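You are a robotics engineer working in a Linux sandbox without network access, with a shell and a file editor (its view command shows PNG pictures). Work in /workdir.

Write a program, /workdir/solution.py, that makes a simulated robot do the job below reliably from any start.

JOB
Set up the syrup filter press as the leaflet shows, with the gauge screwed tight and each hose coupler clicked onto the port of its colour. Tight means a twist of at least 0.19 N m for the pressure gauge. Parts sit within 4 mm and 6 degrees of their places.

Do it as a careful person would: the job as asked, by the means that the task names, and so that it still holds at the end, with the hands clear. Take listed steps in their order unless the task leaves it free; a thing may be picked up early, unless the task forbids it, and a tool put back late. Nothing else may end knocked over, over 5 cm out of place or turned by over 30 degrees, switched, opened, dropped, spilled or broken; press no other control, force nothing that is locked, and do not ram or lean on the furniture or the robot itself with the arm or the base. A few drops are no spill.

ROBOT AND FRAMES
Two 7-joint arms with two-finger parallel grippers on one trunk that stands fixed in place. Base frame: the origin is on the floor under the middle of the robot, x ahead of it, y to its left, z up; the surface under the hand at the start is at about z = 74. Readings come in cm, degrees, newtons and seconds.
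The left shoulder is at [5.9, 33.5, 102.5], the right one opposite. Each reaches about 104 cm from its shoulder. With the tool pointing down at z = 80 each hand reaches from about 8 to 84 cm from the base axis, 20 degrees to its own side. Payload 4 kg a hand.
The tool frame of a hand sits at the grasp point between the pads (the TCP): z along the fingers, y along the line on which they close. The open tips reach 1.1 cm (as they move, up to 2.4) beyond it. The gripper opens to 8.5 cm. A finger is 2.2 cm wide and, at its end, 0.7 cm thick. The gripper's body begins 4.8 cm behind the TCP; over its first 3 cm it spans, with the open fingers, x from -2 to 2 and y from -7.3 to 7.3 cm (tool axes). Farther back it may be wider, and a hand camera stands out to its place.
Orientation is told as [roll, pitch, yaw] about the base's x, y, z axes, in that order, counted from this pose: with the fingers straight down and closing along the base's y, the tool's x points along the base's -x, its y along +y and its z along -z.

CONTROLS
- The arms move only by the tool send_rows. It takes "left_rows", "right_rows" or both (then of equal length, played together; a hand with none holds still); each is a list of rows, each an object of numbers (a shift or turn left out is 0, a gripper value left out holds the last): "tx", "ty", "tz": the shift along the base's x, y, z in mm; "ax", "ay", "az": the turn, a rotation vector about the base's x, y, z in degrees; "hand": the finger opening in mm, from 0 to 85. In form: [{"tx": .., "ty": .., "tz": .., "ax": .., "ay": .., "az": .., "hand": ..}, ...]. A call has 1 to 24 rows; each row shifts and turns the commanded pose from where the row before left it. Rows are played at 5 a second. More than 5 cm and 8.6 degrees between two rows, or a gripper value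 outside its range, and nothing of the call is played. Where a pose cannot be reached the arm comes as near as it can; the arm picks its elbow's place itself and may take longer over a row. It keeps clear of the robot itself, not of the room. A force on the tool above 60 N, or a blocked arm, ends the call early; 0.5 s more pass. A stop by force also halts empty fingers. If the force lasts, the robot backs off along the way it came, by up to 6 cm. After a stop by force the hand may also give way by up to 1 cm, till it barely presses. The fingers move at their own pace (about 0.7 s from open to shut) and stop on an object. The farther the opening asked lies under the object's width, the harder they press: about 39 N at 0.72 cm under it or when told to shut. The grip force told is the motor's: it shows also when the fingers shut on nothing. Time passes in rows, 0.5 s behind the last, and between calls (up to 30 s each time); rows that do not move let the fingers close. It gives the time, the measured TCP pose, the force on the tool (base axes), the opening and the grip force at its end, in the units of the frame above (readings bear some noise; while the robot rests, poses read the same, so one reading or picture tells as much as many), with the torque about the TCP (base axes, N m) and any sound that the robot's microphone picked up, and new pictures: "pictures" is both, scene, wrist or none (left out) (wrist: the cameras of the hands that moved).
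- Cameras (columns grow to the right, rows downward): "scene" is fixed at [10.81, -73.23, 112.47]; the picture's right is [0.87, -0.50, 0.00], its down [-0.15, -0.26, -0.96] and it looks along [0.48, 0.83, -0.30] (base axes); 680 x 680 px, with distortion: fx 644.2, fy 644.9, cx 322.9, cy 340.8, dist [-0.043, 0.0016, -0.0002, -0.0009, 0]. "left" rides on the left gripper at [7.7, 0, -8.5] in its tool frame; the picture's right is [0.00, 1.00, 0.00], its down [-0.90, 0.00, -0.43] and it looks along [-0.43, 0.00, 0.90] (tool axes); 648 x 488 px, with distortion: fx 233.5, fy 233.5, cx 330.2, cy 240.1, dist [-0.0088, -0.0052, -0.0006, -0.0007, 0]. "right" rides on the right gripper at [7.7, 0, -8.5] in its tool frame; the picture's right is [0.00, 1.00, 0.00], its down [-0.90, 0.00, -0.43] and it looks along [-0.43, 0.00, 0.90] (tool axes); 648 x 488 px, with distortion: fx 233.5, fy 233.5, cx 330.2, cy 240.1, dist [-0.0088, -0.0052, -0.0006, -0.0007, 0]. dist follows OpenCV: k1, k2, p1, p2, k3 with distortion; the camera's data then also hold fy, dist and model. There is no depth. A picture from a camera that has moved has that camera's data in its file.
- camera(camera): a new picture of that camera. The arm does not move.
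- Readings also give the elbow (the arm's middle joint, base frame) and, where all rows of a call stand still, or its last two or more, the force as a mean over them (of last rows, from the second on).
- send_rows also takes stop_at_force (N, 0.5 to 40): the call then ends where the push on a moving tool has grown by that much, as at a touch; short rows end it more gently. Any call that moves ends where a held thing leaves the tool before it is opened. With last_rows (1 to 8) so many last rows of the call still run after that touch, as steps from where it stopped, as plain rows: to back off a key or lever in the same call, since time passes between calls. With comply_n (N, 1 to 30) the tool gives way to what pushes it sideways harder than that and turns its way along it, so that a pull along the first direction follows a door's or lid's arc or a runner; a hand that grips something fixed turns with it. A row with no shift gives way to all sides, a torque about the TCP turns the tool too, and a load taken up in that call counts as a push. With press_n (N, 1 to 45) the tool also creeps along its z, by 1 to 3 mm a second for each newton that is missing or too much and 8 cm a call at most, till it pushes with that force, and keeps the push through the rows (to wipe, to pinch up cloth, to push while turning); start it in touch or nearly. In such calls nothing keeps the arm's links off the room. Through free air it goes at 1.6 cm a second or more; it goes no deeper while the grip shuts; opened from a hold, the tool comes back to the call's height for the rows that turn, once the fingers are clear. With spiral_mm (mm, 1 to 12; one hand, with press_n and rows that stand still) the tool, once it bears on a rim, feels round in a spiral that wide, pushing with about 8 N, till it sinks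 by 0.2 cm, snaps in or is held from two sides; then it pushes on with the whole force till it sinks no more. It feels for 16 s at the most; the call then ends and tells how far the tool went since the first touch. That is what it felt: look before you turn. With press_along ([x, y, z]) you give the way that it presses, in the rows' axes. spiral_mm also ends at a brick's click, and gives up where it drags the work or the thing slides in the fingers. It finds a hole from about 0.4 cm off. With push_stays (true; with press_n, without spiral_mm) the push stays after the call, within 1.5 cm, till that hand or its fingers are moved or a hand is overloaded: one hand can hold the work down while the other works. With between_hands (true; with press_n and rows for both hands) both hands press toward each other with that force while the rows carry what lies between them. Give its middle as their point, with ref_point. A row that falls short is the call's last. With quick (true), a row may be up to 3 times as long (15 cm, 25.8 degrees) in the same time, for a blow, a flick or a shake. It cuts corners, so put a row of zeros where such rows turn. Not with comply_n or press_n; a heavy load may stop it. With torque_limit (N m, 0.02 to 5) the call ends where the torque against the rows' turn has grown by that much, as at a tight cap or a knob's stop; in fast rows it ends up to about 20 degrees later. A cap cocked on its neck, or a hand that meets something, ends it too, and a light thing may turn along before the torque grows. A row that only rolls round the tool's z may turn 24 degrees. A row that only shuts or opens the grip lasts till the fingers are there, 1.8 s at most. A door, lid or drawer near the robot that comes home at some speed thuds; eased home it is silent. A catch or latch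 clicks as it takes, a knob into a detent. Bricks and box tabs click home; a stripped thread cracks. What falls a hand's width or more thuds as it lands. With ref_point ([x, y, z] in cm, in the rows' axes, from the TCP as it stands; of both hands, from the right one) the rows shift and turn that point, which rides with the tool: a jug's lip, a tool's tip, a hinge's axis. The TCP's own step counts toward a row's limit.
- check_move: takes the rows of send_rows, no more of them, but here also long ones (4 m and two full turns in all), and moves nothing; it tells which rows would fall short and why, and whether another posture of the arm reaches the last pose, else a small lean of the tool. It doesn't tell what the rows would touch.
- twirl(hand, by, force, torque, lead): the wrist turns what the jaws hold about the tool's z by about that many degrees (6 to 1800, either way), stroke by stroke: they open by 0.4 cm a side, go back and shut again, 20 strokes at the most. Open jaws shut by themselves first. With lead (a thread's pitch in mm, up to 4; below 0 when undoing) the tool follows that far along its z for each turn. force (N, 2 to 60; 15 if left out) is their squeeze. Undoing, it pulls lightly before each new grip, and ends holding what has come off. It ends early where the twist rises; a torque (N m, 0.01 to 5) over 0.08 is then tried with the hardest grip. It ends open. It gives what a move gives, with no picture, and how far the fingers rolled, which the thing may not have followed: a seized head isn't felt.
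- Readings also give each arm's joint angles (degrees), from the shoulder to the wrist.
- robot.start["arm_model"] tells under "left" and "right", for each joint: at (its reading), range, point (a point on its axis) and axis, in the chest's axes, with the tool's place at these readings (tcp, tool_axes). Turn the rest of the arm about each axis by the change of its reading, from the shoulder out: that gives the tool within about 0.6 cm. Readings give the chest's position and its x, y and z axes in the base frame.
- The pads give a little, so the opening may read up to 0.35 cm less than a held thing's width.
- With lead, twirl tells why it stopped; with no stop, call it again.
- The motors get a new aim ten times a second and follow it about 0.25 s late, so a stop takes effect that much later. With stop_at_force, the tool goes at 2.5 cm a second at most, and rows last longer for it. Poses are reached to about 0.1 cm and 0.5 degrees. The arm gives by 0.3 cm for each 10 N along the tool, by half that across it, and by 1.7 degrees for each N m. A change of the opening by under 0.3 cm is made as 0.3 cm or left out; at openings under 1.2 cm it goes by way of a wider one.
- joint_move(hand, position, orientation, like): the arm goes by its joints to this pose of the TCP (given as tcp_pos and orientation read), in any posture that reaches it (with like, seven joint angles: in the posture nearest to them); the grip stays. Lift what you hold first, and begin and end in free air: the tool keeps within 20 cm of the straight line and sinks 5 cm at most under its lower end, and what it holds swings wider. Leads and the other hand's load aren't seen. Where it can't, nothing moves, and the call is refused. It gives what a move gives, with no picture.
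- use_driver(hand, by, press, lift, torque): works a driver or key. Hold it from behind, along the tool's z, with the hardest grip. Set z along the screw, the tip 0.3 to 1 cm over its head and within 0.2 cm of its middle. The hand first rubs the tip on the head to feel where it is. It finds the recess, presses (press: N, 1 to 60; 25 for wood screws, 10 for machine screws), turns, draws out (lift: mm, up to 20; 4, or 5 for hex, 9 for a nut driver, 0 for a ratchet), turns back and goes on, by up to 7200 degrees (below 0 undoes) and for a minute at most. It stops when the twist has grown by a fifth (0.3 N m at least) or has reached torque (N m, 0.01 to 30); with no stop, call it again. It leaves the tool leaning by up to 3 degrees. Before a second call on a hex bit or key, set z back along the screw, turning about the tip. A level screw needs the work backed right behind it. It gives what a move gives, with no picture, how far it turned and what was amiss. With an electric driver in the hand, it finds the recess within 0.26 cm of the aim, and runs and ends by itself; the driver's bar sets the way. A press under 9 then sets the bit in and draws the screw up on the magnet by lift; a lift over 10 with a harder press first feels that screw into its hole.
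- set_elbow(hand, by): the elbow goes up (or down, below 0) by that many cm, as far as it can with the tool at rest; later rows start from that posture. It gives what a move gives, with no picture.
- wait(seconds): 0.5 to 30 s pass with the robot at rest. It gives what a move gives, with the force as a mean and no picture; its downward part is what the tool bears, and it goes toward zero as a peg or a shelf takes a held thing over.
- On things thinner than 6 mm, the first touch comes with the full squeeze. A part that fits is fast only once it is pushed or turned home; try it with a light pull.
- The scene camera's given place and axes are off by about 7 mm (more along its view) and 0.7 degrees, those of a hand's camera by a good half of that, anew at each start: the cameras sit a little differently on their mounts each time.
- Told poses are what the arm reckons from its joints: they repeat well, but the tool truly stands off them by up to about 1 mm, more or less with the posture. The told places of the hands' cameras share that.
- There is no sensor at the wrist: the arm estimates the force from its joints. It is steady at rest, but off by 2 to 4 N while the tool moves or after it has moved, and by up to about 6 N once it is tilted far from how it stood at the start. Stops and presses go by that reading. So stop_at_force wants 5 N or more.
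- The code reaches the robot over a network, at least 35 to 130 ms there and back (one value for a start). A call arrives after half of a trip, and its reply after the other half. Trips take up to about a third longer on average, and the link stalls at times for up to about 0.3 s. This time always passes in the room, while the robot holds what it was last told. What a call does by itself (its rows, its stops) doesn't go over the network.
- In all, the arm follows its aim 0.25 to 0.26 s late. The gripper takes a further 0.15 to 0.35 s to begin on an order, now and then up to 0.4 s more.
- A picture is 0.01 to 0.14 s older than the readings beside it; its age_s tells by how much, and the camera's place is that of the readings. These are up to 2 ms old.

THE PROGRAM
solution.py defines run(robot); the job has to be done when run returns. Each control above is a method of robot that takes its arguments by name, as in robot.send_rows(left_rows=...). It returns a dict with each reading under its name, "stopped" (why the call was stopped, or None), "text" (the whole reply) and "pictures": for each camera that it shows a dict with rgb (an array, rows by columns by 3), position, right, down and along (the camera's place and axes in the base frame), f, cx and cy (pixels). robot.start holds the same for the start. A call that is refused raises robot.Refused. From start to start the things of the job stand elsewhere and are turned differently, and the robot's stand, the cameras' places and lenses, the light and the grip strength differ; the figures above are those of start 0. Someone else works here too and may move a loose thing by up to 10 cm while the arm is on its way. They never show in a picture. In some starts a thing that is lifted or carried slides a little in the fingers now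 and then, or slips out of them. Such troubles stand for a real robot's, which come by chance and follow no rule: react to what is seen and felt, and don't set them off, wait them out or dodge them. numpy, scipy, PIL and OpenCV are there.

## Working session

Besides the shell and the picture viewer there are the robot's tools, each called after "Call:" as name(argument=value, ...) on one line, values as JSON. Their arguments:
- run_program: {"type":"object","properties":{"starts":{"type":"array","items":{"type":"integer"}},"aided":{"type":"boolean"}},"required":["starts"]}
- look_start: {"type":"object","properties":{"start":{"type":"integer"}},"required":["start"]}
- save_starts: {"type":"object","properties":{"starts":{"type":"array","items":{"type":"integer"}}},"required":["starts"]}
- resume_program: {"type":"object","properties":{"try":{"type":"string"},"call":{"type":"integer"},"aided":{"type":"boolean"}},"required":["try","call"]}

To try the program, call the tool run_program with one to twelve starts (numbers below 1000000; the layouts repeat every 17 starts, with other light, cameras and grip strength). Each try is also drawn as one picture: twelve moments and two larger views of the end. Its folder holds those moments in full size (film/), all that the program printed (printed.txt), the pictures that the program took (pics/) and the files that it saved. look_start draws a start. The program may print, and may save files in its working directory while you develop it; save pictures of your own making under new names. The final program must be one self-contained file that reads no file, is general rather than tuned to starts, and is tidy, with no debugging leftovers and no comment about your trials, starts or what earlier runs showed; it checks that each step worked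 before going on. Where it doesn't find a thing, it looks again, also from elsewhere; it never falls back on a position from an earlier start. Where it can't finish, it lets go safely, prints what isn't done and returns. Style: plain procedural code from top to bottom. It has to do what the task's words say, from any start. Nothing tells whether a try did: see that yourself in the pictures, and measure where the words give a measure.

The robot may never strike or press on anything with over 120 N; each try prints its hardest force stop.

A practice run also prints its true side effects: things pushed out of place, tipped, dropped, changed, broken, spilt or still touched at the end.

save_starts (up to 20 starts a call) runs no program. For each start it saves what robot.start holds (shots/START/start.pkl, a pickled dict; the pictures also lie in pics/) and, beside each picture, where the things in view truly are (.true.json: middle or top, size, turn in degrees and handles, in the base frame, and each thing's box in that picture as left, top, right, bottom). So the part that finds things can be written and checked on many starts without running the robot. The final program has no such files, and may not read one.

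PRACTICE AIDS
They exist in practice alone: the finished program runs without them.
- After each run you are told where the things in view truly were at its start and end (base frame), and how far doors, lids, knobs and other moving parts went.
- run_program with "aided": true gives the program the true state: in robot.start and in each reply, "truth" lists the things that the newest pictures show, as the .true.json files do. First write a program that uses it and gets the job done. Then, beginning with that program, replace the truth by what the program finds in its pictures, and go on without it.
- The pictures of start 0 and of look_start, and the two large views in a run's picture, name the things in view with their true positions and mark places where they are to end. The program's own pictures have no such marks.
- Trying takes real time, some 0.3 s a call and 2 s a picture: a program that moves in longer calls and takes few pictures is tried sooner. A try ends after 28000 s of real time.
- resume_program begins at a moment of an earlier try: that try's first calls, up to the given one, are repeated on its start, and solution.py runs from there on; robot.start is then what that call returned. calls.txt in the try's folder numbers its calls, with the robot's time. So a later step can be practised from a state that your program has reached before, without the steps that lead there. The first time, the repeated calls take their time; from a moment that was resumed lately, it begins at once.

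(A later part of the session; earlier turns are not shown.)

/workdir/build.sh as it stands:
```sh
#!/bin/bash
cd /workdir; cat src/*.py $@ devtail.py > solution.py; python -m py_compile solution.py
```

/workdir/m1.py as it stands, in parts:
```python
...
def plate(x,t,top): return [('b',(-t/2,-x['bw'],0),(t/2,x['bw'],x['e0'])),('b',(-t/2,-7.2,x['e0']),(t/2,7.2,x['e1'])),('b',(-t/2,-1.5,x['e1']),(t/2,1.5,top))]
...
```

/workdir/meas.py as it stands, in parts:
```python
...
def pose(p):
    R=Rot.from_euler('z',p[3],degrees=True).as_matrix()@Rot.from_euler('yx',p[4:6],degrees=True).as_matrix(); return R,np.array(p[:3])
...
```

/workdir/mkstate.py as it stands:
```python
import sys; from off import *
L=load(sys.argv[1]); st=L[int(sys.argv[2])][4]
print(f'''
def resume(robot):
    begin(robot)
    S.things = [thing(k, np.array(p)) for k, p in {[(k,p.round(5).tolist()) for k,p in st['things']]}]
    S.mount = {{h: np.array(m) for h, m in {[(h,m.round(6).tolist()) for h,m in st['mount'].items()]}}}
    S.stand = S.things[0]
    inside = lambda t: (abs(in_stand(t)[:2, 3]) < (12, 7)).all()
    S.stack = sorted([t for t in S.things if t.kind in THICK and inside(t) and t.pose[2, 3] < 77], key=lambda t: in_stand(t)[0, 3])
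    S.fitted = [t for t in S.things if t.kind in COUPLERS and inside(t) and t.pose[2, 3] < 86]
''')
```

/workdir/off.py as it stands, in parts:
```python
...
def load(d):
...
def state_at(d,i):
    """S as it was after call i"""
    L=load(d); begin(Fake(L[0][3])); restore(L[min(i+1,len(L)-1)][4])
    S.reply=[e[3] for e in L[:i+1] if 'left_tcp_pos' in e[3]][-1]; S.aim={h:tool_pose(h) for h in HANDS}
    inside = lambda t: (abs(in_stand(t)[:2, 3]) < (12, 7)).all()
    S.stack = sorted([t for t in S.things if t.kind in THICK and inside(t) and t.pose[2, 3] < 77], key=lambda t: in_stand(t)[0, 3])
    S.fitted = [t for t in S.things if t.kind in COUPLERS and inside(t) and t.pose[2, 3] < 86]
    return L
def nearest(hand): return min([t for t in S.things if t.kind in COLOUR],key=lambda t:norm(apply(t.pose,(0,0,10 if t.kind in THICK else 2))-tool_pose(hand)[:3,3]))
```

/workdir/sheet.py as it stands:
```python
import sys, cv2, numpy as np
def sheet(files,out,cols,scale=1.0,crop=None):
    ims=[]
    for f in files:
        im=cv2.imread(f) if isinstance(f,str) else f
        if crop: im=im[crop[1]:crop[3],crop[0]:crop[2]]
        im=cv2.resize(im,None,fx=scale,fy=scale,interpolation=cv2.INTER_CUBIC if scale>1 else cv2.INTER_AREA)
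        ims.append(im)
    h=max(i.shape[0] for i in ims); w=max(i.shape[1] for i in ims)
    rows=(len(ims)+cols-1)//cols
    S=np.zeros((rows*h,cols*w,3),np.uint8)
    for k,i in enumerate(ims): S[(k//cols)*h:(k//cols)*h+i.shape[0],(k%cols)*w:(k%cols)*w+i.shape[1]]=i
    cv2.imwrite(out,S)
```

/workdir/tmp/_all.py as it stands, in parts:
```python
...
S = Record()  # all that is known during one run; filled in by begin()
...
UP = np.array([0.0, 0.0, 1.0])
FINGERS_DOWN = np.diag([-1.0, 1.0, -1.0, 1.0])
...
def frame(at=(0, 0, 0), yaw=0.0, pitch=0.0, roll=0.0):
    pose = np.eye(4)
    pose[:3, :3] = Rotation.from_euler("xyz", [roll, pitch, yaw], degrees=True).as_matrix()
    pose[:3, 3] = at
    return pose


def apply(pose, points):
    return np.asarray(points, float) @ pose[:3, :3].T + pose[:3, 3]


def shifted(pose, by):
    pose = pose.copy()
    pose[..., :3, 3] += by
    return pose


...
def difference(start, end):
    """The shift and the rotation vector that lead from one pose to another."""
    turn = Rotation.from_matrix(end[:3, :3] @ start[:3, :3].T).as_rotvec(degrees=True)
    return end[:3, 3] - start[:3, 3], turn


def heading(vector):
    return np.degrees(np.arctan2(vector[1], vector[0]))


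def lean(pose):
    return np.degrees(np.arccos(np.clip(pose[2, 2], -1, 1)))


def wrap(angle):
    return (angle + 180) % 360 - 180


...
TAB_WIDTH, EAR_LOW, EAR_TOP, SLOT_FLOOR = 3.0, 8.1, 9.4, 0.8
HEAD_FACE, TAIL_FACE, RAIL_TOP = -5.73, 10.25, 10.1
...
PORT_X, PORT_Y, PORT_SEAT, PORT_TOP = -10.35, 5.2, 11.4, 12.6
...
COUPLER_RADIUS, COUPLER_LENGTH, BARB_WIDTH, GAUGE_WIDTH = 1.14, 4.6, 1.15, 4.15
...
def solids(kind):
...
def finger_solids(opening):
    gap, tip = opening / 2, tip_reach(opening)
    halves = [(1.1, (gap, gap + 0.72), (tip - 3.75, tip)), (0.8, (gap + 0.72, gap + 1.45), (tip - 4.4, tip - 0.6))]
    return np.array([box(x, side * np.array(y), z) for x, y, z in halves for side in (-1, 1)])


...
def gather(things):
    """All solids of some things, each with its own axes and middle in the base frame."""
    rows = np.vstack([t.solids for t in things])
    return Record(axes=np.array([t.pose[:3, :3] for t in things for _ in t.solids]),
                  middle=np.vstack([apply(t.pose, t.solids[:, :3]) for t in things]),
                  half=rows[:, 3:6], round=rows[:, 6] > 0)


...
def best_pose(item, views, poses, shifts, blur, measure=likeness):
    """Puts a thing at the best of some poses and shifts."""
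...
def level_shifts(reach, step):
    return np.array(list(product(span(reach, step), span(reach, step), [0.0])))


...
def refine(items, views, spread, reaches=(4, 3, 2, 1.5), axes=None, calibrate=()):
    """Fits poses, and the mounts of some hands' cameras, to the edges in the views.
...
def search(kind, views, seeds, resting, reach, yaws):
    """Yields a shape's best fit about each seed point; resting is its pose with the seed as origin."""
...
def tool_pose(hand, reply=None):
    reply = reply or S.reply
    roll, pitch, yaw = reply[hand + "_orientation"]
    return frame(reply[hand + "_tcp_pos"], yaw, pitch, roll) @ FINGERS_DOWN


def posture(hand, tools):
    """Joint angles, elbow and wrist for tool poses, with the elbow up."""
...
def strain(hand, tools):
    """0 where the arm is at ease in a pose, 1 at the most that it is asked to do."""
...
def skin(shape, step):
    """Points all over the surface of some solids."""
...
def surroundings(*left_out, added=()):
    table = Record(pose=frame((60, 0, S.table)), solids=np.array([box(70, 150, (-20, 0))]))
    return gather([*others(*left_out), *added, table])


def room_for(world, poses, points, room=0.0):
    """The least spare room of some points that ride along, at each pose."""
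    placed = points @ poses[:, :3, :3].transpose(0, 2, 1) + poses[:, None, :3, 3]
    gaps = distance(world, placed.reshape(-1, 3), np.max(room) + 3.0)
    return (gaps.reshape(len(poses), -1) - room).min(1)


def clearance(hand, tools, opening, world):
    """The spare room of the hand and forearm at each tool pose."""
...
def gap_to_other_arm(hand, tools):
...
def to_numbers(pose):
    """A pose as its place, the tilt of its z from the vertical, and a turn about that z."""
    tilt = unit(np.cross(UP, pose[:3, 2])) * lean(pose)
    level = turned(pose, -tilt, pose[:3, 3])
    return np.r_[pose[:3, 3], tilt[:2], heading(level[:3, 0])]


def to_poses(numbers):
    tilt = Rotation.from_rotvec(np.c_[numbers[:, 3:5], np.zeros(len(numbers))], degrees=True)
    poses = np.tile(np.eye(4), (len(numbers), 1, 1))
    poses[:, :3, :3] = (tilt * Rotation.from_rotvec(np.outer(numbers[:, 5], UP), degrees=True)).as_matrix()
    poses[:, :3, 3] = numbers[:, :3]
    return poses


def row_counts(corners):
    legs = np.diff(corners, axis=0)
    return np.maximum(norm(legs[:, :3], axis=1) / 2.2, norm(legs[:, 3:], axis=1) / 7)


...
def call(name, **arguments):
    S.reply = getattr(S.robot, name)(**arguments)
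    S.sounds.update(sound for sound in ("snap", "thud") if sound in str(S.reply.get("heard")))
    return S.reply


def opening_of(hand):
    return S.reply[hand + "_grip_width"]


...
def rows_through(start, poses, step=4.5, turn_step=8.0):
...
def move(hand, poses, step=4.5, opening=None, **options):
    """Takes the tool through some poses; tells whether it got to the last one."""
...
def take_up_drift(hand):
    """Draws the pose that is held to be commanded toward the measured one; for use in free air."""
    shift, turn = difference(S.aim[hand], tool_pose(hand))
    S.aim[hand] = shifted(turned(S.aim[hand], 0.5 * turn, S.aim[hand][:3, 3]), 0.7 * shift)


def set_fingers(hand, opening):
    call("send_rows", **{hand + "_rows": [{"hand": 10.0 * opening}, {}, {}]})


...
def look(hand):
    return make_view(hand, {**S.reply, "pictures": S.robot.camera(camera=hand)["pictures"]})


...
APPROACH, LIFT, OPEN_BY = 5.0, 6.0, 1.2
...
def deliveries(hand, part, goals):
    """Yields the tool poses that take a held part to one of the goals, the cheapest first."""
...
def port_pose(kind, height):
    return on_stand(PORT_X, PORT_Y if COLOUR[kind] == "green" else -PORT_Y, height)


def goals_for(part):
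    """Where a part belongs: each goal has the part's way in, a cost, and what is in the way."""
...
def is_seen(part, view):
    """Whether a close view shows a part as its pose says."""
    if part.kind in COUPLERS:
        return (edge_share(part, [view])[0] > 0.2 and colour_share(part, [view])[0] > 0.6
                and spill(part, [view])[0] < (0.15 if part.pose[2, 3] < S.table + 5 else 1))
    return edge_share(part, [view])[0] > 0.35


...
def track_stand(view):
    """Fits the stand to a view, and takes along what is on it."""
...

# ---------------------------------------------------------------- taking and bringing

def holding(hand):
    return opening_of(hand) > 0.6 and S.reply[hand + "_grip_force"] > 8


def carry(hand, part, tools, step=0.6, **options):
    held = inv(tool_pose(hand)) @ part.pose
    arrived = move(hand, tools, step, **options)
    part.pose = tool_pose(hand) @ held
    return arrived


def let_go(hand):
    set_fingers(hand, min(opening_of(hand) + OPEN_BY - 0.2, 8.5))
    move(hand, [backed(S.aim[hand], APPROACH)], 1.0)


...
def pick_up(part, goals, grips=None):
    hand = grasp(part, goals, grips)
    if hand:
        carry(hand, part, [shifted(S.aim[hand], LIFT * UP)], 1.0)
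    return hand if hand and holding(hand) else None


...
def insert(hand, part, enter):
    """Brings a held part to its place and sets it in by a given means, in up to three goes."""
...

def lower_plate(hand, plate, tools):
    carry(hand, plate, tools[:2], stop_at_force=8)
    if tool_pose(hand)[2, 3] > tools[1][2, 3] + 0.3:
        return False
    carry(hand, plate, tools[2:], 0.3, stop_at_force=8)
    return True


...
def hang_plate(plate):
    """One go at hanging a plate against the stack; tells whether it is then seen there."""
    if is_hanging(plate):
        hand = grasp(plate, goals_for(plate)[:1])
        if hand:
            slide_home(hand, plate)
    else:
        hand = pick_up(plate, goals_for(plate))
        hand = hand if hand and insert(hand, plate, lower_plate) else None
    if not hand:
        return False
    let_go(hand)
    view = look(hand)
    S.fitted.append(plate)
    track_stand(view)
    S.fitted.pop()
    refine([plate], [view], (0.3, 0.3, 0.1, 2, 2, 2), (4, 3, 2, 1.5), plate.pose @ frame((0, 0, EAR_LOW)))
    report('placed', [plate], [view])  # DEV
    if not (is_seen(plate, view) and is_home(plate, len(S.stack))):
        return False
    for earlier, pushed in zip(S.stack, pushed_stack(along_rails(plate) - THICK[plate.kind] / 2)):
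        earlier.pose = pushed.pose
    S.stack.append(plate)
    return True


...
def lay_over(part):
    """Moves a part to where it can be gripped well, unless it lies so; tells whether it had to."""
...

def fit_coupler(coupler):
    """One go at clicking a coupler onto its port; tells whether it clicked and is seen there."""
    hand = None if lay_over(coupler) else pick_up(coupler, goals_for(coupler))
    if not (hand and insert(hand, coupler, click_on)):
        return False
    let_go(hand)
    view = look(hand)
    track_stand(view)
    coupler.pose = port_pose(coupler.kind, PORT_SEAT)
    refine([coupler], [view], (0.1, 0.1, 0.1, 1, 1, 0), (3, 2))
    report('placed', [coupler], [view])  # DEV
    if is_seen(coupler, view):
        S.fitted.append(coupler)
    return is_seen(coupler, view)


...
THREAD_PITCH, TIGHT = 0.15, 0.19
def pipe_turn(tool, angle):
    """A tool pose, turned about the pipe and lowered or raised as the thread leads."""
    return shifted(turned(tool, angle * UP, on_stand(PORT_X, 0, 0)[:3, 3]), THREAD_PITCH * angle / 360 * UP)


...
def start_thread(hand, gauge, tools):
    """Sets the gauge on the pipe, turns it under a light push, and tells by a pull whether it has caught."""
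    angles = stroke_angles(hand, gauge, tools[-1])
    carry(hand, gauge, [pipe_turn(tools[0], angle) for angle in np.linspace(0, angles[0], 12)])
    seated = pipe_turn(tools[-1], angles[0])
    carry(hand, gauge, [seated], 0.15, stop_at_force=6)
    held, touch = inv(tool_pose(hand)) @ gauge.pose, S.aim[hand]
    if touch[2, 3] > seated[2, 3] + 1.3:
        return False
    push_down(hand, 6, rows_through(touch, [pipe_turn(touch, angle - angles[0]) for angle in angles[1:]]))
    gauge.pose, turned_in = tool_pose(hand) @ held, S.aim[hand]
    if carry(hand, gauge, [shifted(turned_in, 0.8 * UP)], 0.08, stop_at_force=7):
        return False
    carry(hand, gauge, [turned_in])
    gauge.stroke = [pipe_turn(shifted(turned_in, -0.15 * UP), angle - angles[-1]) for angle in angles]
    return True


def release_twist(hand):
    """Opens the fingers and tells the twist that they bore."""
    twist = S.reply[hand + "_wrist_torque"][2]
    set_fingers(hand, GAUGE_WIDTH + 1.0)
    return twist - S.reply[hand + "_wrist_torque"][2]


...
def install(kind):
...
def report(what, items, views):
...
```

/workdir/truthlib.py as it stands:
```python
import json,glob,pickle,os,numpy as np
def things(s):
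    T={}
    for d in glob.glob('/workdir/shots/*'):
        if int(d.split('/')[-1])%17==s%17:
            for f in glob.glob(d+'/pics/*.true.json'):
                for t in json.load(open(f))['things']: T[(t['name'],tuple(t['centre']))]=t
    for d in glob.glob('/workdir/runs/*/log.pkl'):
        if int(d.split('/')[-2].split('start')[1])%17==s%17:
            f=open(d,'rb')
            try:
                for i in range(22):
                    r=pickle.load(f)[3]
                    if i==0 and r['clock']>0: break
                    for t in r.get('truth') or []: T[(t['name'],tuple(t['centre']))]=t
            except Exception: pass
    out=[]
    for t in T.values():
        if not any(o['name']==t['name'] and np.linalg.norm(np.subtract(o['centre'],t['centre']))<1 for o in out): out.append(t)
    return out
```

```bash
cd /workdir && python - <<'E'
import re
def sub(f,a,b):
    s=open(f).read(); assert s.count(a)==1,(f,a,s.count(a)); open(f,'w').write(s.replace(a,b))
open('edit.py','w').write('''def sub(f,a,b):
    f='/workdir/src/'+f+'.py' if '.' not in f else f
    s=open(f).read(); assert s.count(a)==1,(f,a,s.count(a)); open(f,'w').write(s.replace(a,b))
def redef(f,text):
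    """replaces top-level functions of the same names"""
    import re
    f='/workdir/src/'+f+'.py'; s=open(f).read()
    for block in re.split(r'\\n\\n\\n(?=\\S)',text.strip('\\n')):
        name=re.search(r'^def (\\w+)',block,re.M).group(1)
        m=re.search(r'^(@.*\\n)?def '+name+r'\\(.*\\n(?:(?:[ \\t].*)?\\n)*?(?=\\n\\n\\S|\\Z)',s,re.M)
        assert m,name
        s=s[:m.start()]+block+'\\n'+s[m.end():]
    open(f,'w').write(s)
def before(f,name,text):
    import re
    f='/workdir/src/'+f+'.py'; s=open(f).read()
    m=re.search(r'^(@.*\\n)?def '+name+r'\\(',s,re.M); assert m,name
    open(f,'w').write(s[:m.start()]+text.strip('\\n')+'\\n\\n\\n'+s[m.start():])
def drop(f,name):
    import re
    f='/workdir/src/'+f+'.py'; s=open(f).read()
    m=re.search(r'^(@.*\\n)?def '+name+r'\\(.*\\n(?:(?:[ \\t].*)?\\n)*',s,re.M); assert m,name
    open(f,'w').write(s[:m.start()]+s[m.end():])
''')
E
git init -q . 2>/dev/null; printf 'runs\nshots\ntmp\npics\nstart0\n__pycache__\n' > .gitignore; git add -A >/dev/null 2>&1; git -c user.name=a -c user.email=a@b commit -qm "state after run 014"; 
./py - <<'E'
from edit import *
redef('c_arm','''
def detours(start, goal, rider):
    """Ways from start to goal by two corners: plain ones, shortest first, then scattered ones.

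    The rider is a frame fixed to the tool whose tilt and turn change evenly on the way.
    """
    first, last = to_numbers(start @ rider), to_numbers(goal @ rider)
    turn, top, ways = wrap(last[5] - first[5]), max(first[2], last[2]), {}
    heights = [0, top, top + 3] + [S.table + h for h in (22, 28, 34, 40) if S.table + h > top + 4]
    for whole, height, back_one, back_two, upright in product(
            (turn, turn - np.copysign(360, turn)), heights, (0, 6, 13, 22), (0, 6, 13, 22), (0, 1)):
        end = np.r_[last[:5], first[5] + whole]
        corners = np.array([first, first, end, end])
        corners[1:3, 2] = np.maximum(corners[1:3, 2], height)
        corners[1:3, 0] -= (back_one, back_two)
        corners[1:3, 3:5] *= 1 - upright
        ways[corners.round().tobytes()] = (row_counts(corners).sum() + 0.1 * (back_one + back_two), corners)
    return [corners for _, corners in sorted(ways.values(), key=lambda way: way[0])]


def routes(hand, start, goal, opening, load=None):
    """Yields tool paths within reach that keep the hand and its load clear of all things."""
    world, riders = surroundings(load), [FINGERS_DOWN]
    if load is not None:
        held = inv(start) @ load.pose
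        cargo = apply(held, skin(load.solids, 1.2))
        if lean(load.pose) < 25 and lean(goal @ held) < 25:
            riders.insert(0, shifted(held, -held[:3, 3]))

    def spare(tools):
        room = np.minimum(clearance(hand, tools, opening, world), gap_to_other_arm(hand, tools) - 17)
        return room if load is None else np.minimum(room, room_for(world, tools, cargo, 0.3))

    ends = np.array([start, goal])
    room_at_ends, most = spare(ends) - 0.15, max(1.1, strain(hand, ends).max() + 0.05)
    for tools in paths(start, goal, riders):
        if strain(hand, tools).max() > most:
            continue
        if abs(np.diff(posture(hand, tools).joints, axis=0)).max(initial=0) > 30:
            continue
        away = norm(tools[:, None, :3, 3] - ends[:, :3, 3], axis=2)
        needed = np.minimum((room_at_ends + 0.15 * away).min(1), 1.5)
        if all((spare(tools[part]) >= needed[part]).all() for part in (np.s_[::4], np.s_[:])):
            yield tools
''')
sub('c_arm','''"""Ways from start to goal by two corners: plain ones, shortest first, then scattered ones.''','''"""The corners of ways that go up, back or upright between two tool poses, shortest first.''')
before('c_arm','routes','''
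def paths(start, goal, riders):
    """Yields rows of tool poses from start to goal: plain detours first, then ones with scattered corners."""
    random = np.random.default_rng(0)
    for scatter, rider in product((0, 1, 2, 3), riders):
        for corners in detours(start, goal, rider):
            corners[1:3] += scatter * random.normal(size=(2, 6)) * (2, 4, 1.5, 10, 10, 12)
            legs = [np.linspace(a, b, int(np.ceil(count)) + 1)[1:]
                    for a, b, count in zip(corners, corners[1:], row_counts(corners))]
            yield to_poses(np.vstack([corners[:1], *legs])) @ inv(rider)
''')
redef('f_steps','''
def push_down(hand, force, poses=(), **options):
    """Presses down with a force, standing still or going through some poses, and eases off again."""
    rows = rows_through(S.aim[hand], poses) or 8 * [{}]
    if call("send_rows", **{hand + "_rows": rows}, press_n=force, press_along=[0, 0, -1], **options)["stopped"]:
        S.aim[hand] = tool_pose(hand)
    else:
        aim = [S.aim[hand], *poses][-1]
        reached = shifted(aim, (tool_pose(hand)[2, 3] - aim[2, 3]) * UP)
        S.aim[hand] = shifted(reached, -PRESS_GIVE * force * UP)
        move(hand, [reached])


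def click_on(hand, coupler, tools):
    """Sets a coupler over its port and presses it; tells whether it sits on the port, clicked or not."""
    seat = tools[-1][2, 3]
    carry(hand, coupler, [tools[0], shifted(tools[-1], -0.4 * UP)], 0.2, stop_at_force=6)
    held = inv(tool_pose(hand)) @ coupler.pose
    if tool_pose(hand)[2, 3] > seat + 0.75:
        push_down(hand, 15, spiral_mm=5)
    coupler.pose = tool_pose(hand) @ held
    return abs(tool_pose(hand)[2, 3] - seat) < 0.55


def fit_coupler(coupler):
    """One go at clicking a coupler onto its port; tells whether it clicked and is seen there."""
    hand = None if lay_over(coupler) else pick_up(coupler, goals_for(coupler))
    S.sounds.clear()
    if not (hand and insert(hand, coupler, click_on)):
        return False
    clicked = press_home(hand, coupler)
    let_go(hand)
    view = look(hand)
    track_stand(view)
    coupler.pose = port_pose(coupler.kind, PORT_SEAT)
    refine([coupler], [view], (0.1, 0.1, 0.1, 1, 1, 0), (3, 2))
    report('placed', [coupler], [view])  # DEV
    if not (clicked and is_seen(coupler, view)):
        return False
    S.fitted.append(coupler)
    return True


def screw_in(hand, stroke):
    """Turns the gauge stroke by stroke till it has twice in a row borne well over the twist that is asked."""
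    borne = [0, release_twist(hand)]
    for _ in range(int(2500 / (7.5 * len(stroke))) + 6):
        here = np.argmin([norm(difference(S.aim[hand], tool)[1]) for tool in stroke])
        move(hand, stroke[here::-1])
        take_up_drift(hand)
        set_fingers(hand, 0)
        if abs(opening_of(hand) - GAUGE_WIDTH) > 0.45:
            return False
        if borne[-1] > 1.5 * TIGHT or not move(hand, stroke[1:], torque_limit=0.6):
            move(hand, [pipe_turn(S.aim[hand], -angle) for angle in range(1, 11)])
        borne.append(release_twist(hand))
        print('twist', round(borne[-1], 2))  # DEV
        if borne[-2] > 1.5 * TIGHT and borne[-1] > 2 * TIGHT:
            return True
    return False
''')
before('f_steps','fit_coupler','''
def grip_barb(hand, coupler):
    """Shifts the grip from a standing coupler's body to its barb, where the fingers bear on its collar."""
    collar = gather([Record(pose=port_pose(coupler.kind, PORT_SEAT + 0.15), solids=coupler.solids[:2])])
    tools = np.array([shifted(S.aim[hand], rise * UP) for rise in np.arange(1.5, 6, 0.1)])
    clear = room_for(collar, tools, skin(finger_solids(BARB_WIDTH), 0.3)) > 0.1
    set_fingers(hand, 2 * COUPLER_RADIUS + OPEN_BY)
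    move(hand, [tools[clear.argmax()]], 0.6)
    take_up_drift(hand)
    set_fingers(hand, 0)
    return abs(opening_of(hand) - BARB_WIDTH) < 0.6


def press_home(hand, coupler):
    """Presses a coupler that sits on its port harder and harder; tells whether it has clicked."""
    seated = S.aim[hand][2, 3]
    for force in (20, 28):
        if "snap" not in S.sounds and S.aim[hand][2, 3] > seated - 0.3:
            push_down(hand, force)
    if "snap" not in S.sounds and grip_barb(hand, coupler):
        for force in (36, 45):
            if "snap" not in S.sounds:
                push_down(hand, force)
    return "snap" in S.sounds
''')
sub('f_steps','''push_down(hand, 6, rows_through(touch, [pipe_turn(touch, angle - angles[0]) for angle in angles[1:]]))''','''push_down(hand, 6, [pipe_turn(touch, angle - angles[0]) for angle in angles[1:]])''')
sub('f_steps','''# ---------------------------------------------------------------- taking and bringing
''','''# ---------------------------------------------------------------- taking and bringing

PRESS_GIVE = 0.05  # how far a press leaves the commanded pose under the tool, for each newton

''')
sub('f_steps','''    refine([plate], [view], (0.3, 0.3, 0.1, 2, 2, 2), (4, 3, 2, 1.5), plate.pose @ frame((0, 0, EAR_LOW)))
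''','''    track_hanging(plate, view)
''')
before('f_steps','lower_plate','''
def track_hanging(plate, view):
    """Fits a plate that has been let go on the rails."""
    ears = frame((0, 0, EAR_LOW))
    settled = shifted(plate.pose, (S.stand.pose[2, 3] + RAIL_TOP - (plate.pose @ ears)[2, 3]) * UP)
    upright = frame((settled @ ears)[:3, 3], heading(settled[:3, 0])) @ inv(ears)
    best_pose(plate, [view], [settled, upright], level_shifts(0.4, 0.1), 1.0)
    refine([plate], [view], (0.3, 0.3, 0.1, 2, 2, 2), (3, 2, 1.5), plate.pose @ ears)
''')
E
cat > tmp/a.py <<'E'
from off import *
L=state_at('014_start12',136); h='right'; p=nearest(h)
t=time.time()
for tools in islice(deliveries(h,p,goals_for(p)),2):
    r=next(routes(h,tool_pose(h),tools[0],3.0,p),None); print(None if r is None else len(r), time.time()-t)
print(np.array([to_numbers(x@FINGERS_DOWN) for x in r[::4]]))
E
./py tmp/a.py
python mkstate.py 014_start3 197 > tmp/state.py; cat > tmp/exp.py <<'E'

def run(robot):
    resume(robot); hand='left'; coupler=[t for t in S.things if t.kind=='red coupler'][0]
    print(insert(hand, coupler, click_on))
    clicked = press_home(hand, coupler); print(clicked)
    let_go(hand)
    view = look(hand)
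    track_stand(view)
    coupler.pose = port_pose(coupler.kind, PORT_SEAT)
    report('placed', [coupler], [view]); S.fitted.append(coupler)
    print(install('green coupler'), install('gauge'))
E
./build.sh tmp/state.py tmp/exp.py
```

```text
37 0.13533663749694824
37 0.24657821655273438
[[  69.65  -31.04   92.28  -64.17  -27.46  113.35]
 [  69.65  -31.04   99.49  -64.17  -27.46  113.35]
 [  69.52  -28.68  101.29  -51.21  -24.52  128.75]
 [  69.35  -25.53  101.29  -33.93  -20.6   149.29]
 [  69.17  -22.38  101.29  -16.66  -16.67  169.83]
 [  69.    -19.24  101.29    0.62  -12.75 -169.63]
 [  68.83  -16.09  101.29   17.9    -8.83 -149.09]
 [  68.65  -12.94  101.29   35.18   -4.91 -128.55]
 [  68.48   -9.8   101.29   52.46   -0.99 -108.02]
 [  68.31   -6.65  101.29   69.74    2.94  -87.48]]bash: git: command not found
```

Call:
resume_program(try="014_start3", call=197, aided=true)

```text
start 3: the program ran to its end; ended at 681 s after 111 calls; force stops 0; side effects: none; picture: runs/015_start3/film.png
truly, at the start (base frame, cm): filter press stand middle [48.2, 3.0, 87.5], turned -94.0 degrees; filter frame middle [64.1, 38.1, 80.6], turned -120.0 degrees; waffle plate middle [54.7, -25.9, 81.3], turned -120.0 degrees; filter frame middle [61.6, 33.7, 80.6], turned -120.0 degrees; waffle plate middle [52.2, -30.2, 81.3], turned -120.0 degrees; filter frame middle [59.1, 29.4, 80.6], turned -120.0 degrees; waffle plate middle [49.7, -34.5, 81.3], turned -120.0 degrees; filter frame middle [56.6, 25.0, 80.6], turned -120.0 degrees; end plate middle [66.5, 42.4, 81.3], turned -120.0 degrees; closing wedge middle [47.1, -38.8, 82.0], turned -120.0 degrees; pressure gauge middle [35.8, -13.6, 75.5], turned -35.0 degrees; hose coupler middle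 [43.9, -15.5, 75.1], turned 47.0 degrees; hose coupler middle [37.0, -27.0, 75.1], turned 64.0 degrees; slotted holder middle [50.9, -32.3, 76.5], turned -120.0 degrees; press leaflet middle [74.0, -0.9, 95.3], turned -97.0 degrees; slotted holder middle [61.6, 33.7, 76.5], turned -120.0 degrees
truly, at the end (base frame, cm): filter press stand middle [48.2, 3.0, 87.5], turned -94.0 degrees; filter frame middle [47.9, -2.0, 81.8], turned -94.0 degrees; waffle plate middle [48.5, 6.0, 82.5], turned -94.0 degrees; filter frame middle [48.1, 1.2, 81.8], turned -94.0 degrees; waffle plate middle [48.2, 2.8, 82.5], turned -94.0 degrees; filter frame middle [48.4, 4.4, 81.8], turned -94.0 degrees; waffle plate middle [48.0, -0.4, 82.5], turned -94.0 degrees; filter frame middle [48.5, 7.6, 81.8], turned -94.0 degrees; end plate middle [47.6, -4.0, 82.5], turned -94.0 degrees; closing wedge middle [47.5, -6.0, 83.2], turned -94.0 degrees; pressure gauge middle [49.0, 13.2, 101.8], turned 66.0 degrees; hose coupler middle [43.8, 13.6, 87.7], turned 85.0 degrees; hose coupler middle [54.1, 12.8, 87.7], turned 82.0 degrees; press leaflet middle [74.0, -0.9, 95.3], turned -97.0 degrees; slotted holder middle [50.9, -32.3, 76.5], turned -120.0 degrees; slotted holder middle [61.6, 33.7, 76.5], turned -120.0 degrees
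```

```bash
cd /workdir && ./pr 015_start3 . 170 | head -24; ./pr 015_start3 "twist|snap|True|False|placed" 150; cp -r src tmp/src_015; ./build.sh
```

```text
   #2 433.0 send_ l  [43.83, 15.16, 89.97] [-103.1, -90.0, 8.6] F [-4.0, -0.4, 0.8] T [0.08, 0.0, 0.62] w 2.27
   #3 camera left
held scores 22.26 21.16 [ 0.08 -0.05 -0.02] [ 0.01 -4.68  0.07]
held moved [ 0.01 -0.05 -0.03] [0.01 0.23 0.23]
held red coupler [ 43.72  13.65  90.88   0.44  -0.23 -94.41] edge 0.38 col 1.0 err [ 0.02 -0.05  0.08] true yaw 86.0 tilt 0
stand stand [ 48.2    3.03  87.5    0.    -0.   -94.23] edge 0.56 col 0.71 err [-0.    0.03  0.  ] true yaw -94.0 tilt 0
   #4 437.7 send_ l {'stop_at_force': 6} [43.89, 15.14, 87.01] [-125.9, -89.4, 31.5] F [-6.5, 0.7, 2.6] T [0.16, -0.07, 1.06] w 2.27 stopped in row 19: the force on the t
True
   #5 439.9 send_ l {'press_n': 20} [43.84, 15.11, 86.97] [-170.5, -88.7, 75.9] F [-4.9, 1.0, 19.4] T [-0.03, -0.04, 1.06] w 2.27
   #6 440.9 send_ l  [43.85, 15.15, 87.01] [-165.5, -89.4, 71.4] F [-5.0, -1.8, 1.1] T [0.16, -0.01, 0.94] w 2.27
   #7 443.1 send_ l {'press_n': 28} [43.86, 15.09, 86.95] [176.3, -88.2, 89.1] F [-5.1, 2.9, 26.9] T [-0.12, 0.02, 1.05] w 2.27
   #8 444.1 send_ l  [43.87, 15.13, 87.02] [-148.2, -89.5, 53.9] F [-6.0, 0.1, 2.0] T [0.15, -0.07, 0.91] w 2.27
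   #9 445.7 send_ l  [43.87, 15.13, 87.02] [-148.3, -89.5, 54.0] F [-6.2, 1.5, 1.3] T [0.15, -0.06, 0.9] w 3.44
   #10 447.5 send_ l  [43.89, 15.22, 89.57] [-148.1, -89.5, 53.9] F [-6.0, 0.8, 1.0] T [-0.02, -0.02, 0.84] w 3.44
   #11 449.2 send_ l  [43.89, 15.22, 89.57] [-149.1, -89.5, 54.8] F [-6.1, 0.7, 0.9] T [-0.03, -0.02, 0.86] w 1.09
   #12 451.4 send_ l {'press_n': 36} [43.88, 15.15, 89.25] [176.2, -87.3, 89.3] F [-3.7, 4.9, 34.8] T [-0.49, 0.06, 1.1] w 1.09 heard: snap
   #13 452.4 send_ l  [43.88, 15.14, 89.3] [-172.7, -89.2, 78.4] F [-5.2, 0.8, 2.8] T [-0.02, -0.15, 0.89] w 1.09
True
   #14 454.0 send_ l  [43.89, 15.13, 89.31] [-138.2, -89.5, 43.9] F [-5.1, 0.4, 2.6] T [0.24, -0.06, 0.82] w 2.03
   #15 456.0 send_ l  [44.21, 20.22, 89.31] [-137.8, -89.4, 43.6] F [-7.8, -1.6, 0.7] T [0.01, -0.06, 1.15] w 2.03
   #16 camera left
stand stand [ 48.16   3.02  87.5    0.    -0.   -94.21] edge 0.61 col 0.71 err [-0.04  0.02  0.  ] true yaw -94.0 tilt 0
placed red coupler [-10.35  -5.2   11.4   -0.     0.     0.  ] edge 0.48 col 1.0 err [-0.07  0.12 -0.01] true yaw 85.0 tilt 0
   #18 460.7 send_ l  [31.97, 47.04, 110.14] [0.1, -0.2, -150.1] F [0.5, -0.3, 1.3] T [0.19, 0.06, 0.02] w 2.03
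True
   #12 451.4 send_ l {'press_n': 36} [43.88, 15.15, 89.25] [176.2, -87.3, 89.3] F [-3.7, 4.9, 34.8] T [-0.49, 0.06, 1.1] w 1.09 heard: snap
True
placed red coupler [-10.35  -5.2   11.4   -0.     0.     0.  ] edge 0.48 col 1.0 err [-0.07  0.12 -0.01] true yaw 85.0 tilt 0
   #42 515.0 send_ l {'press_n': 28} [54.27, 14.61, 87.64] [1.8, -71.1, -96.4] F [-6.1, 3.4, 27.7] T [-0.02, -0.25, 0.72] w 2.27 heard: snap
placed green coupler [-10.34   5.19  11.45  -0.34   0.28   0.  ] edge 0.54 col 1.0 err [0.07 0.1  0.04] true yaw 82.0 tilt 0
twist 0.0
twist 0.02
twist 0.07
twist 0.04
twist 0.04
twist 0.03
twist 0.68
twist 0.49
placed gauge [-10.35  -0.    26.2    0.     0.     0.  ] edge 0.63 col 1.0 err [-0.04 -0.06 -0.06] true yaw 66.0 tilt 0
True True
```

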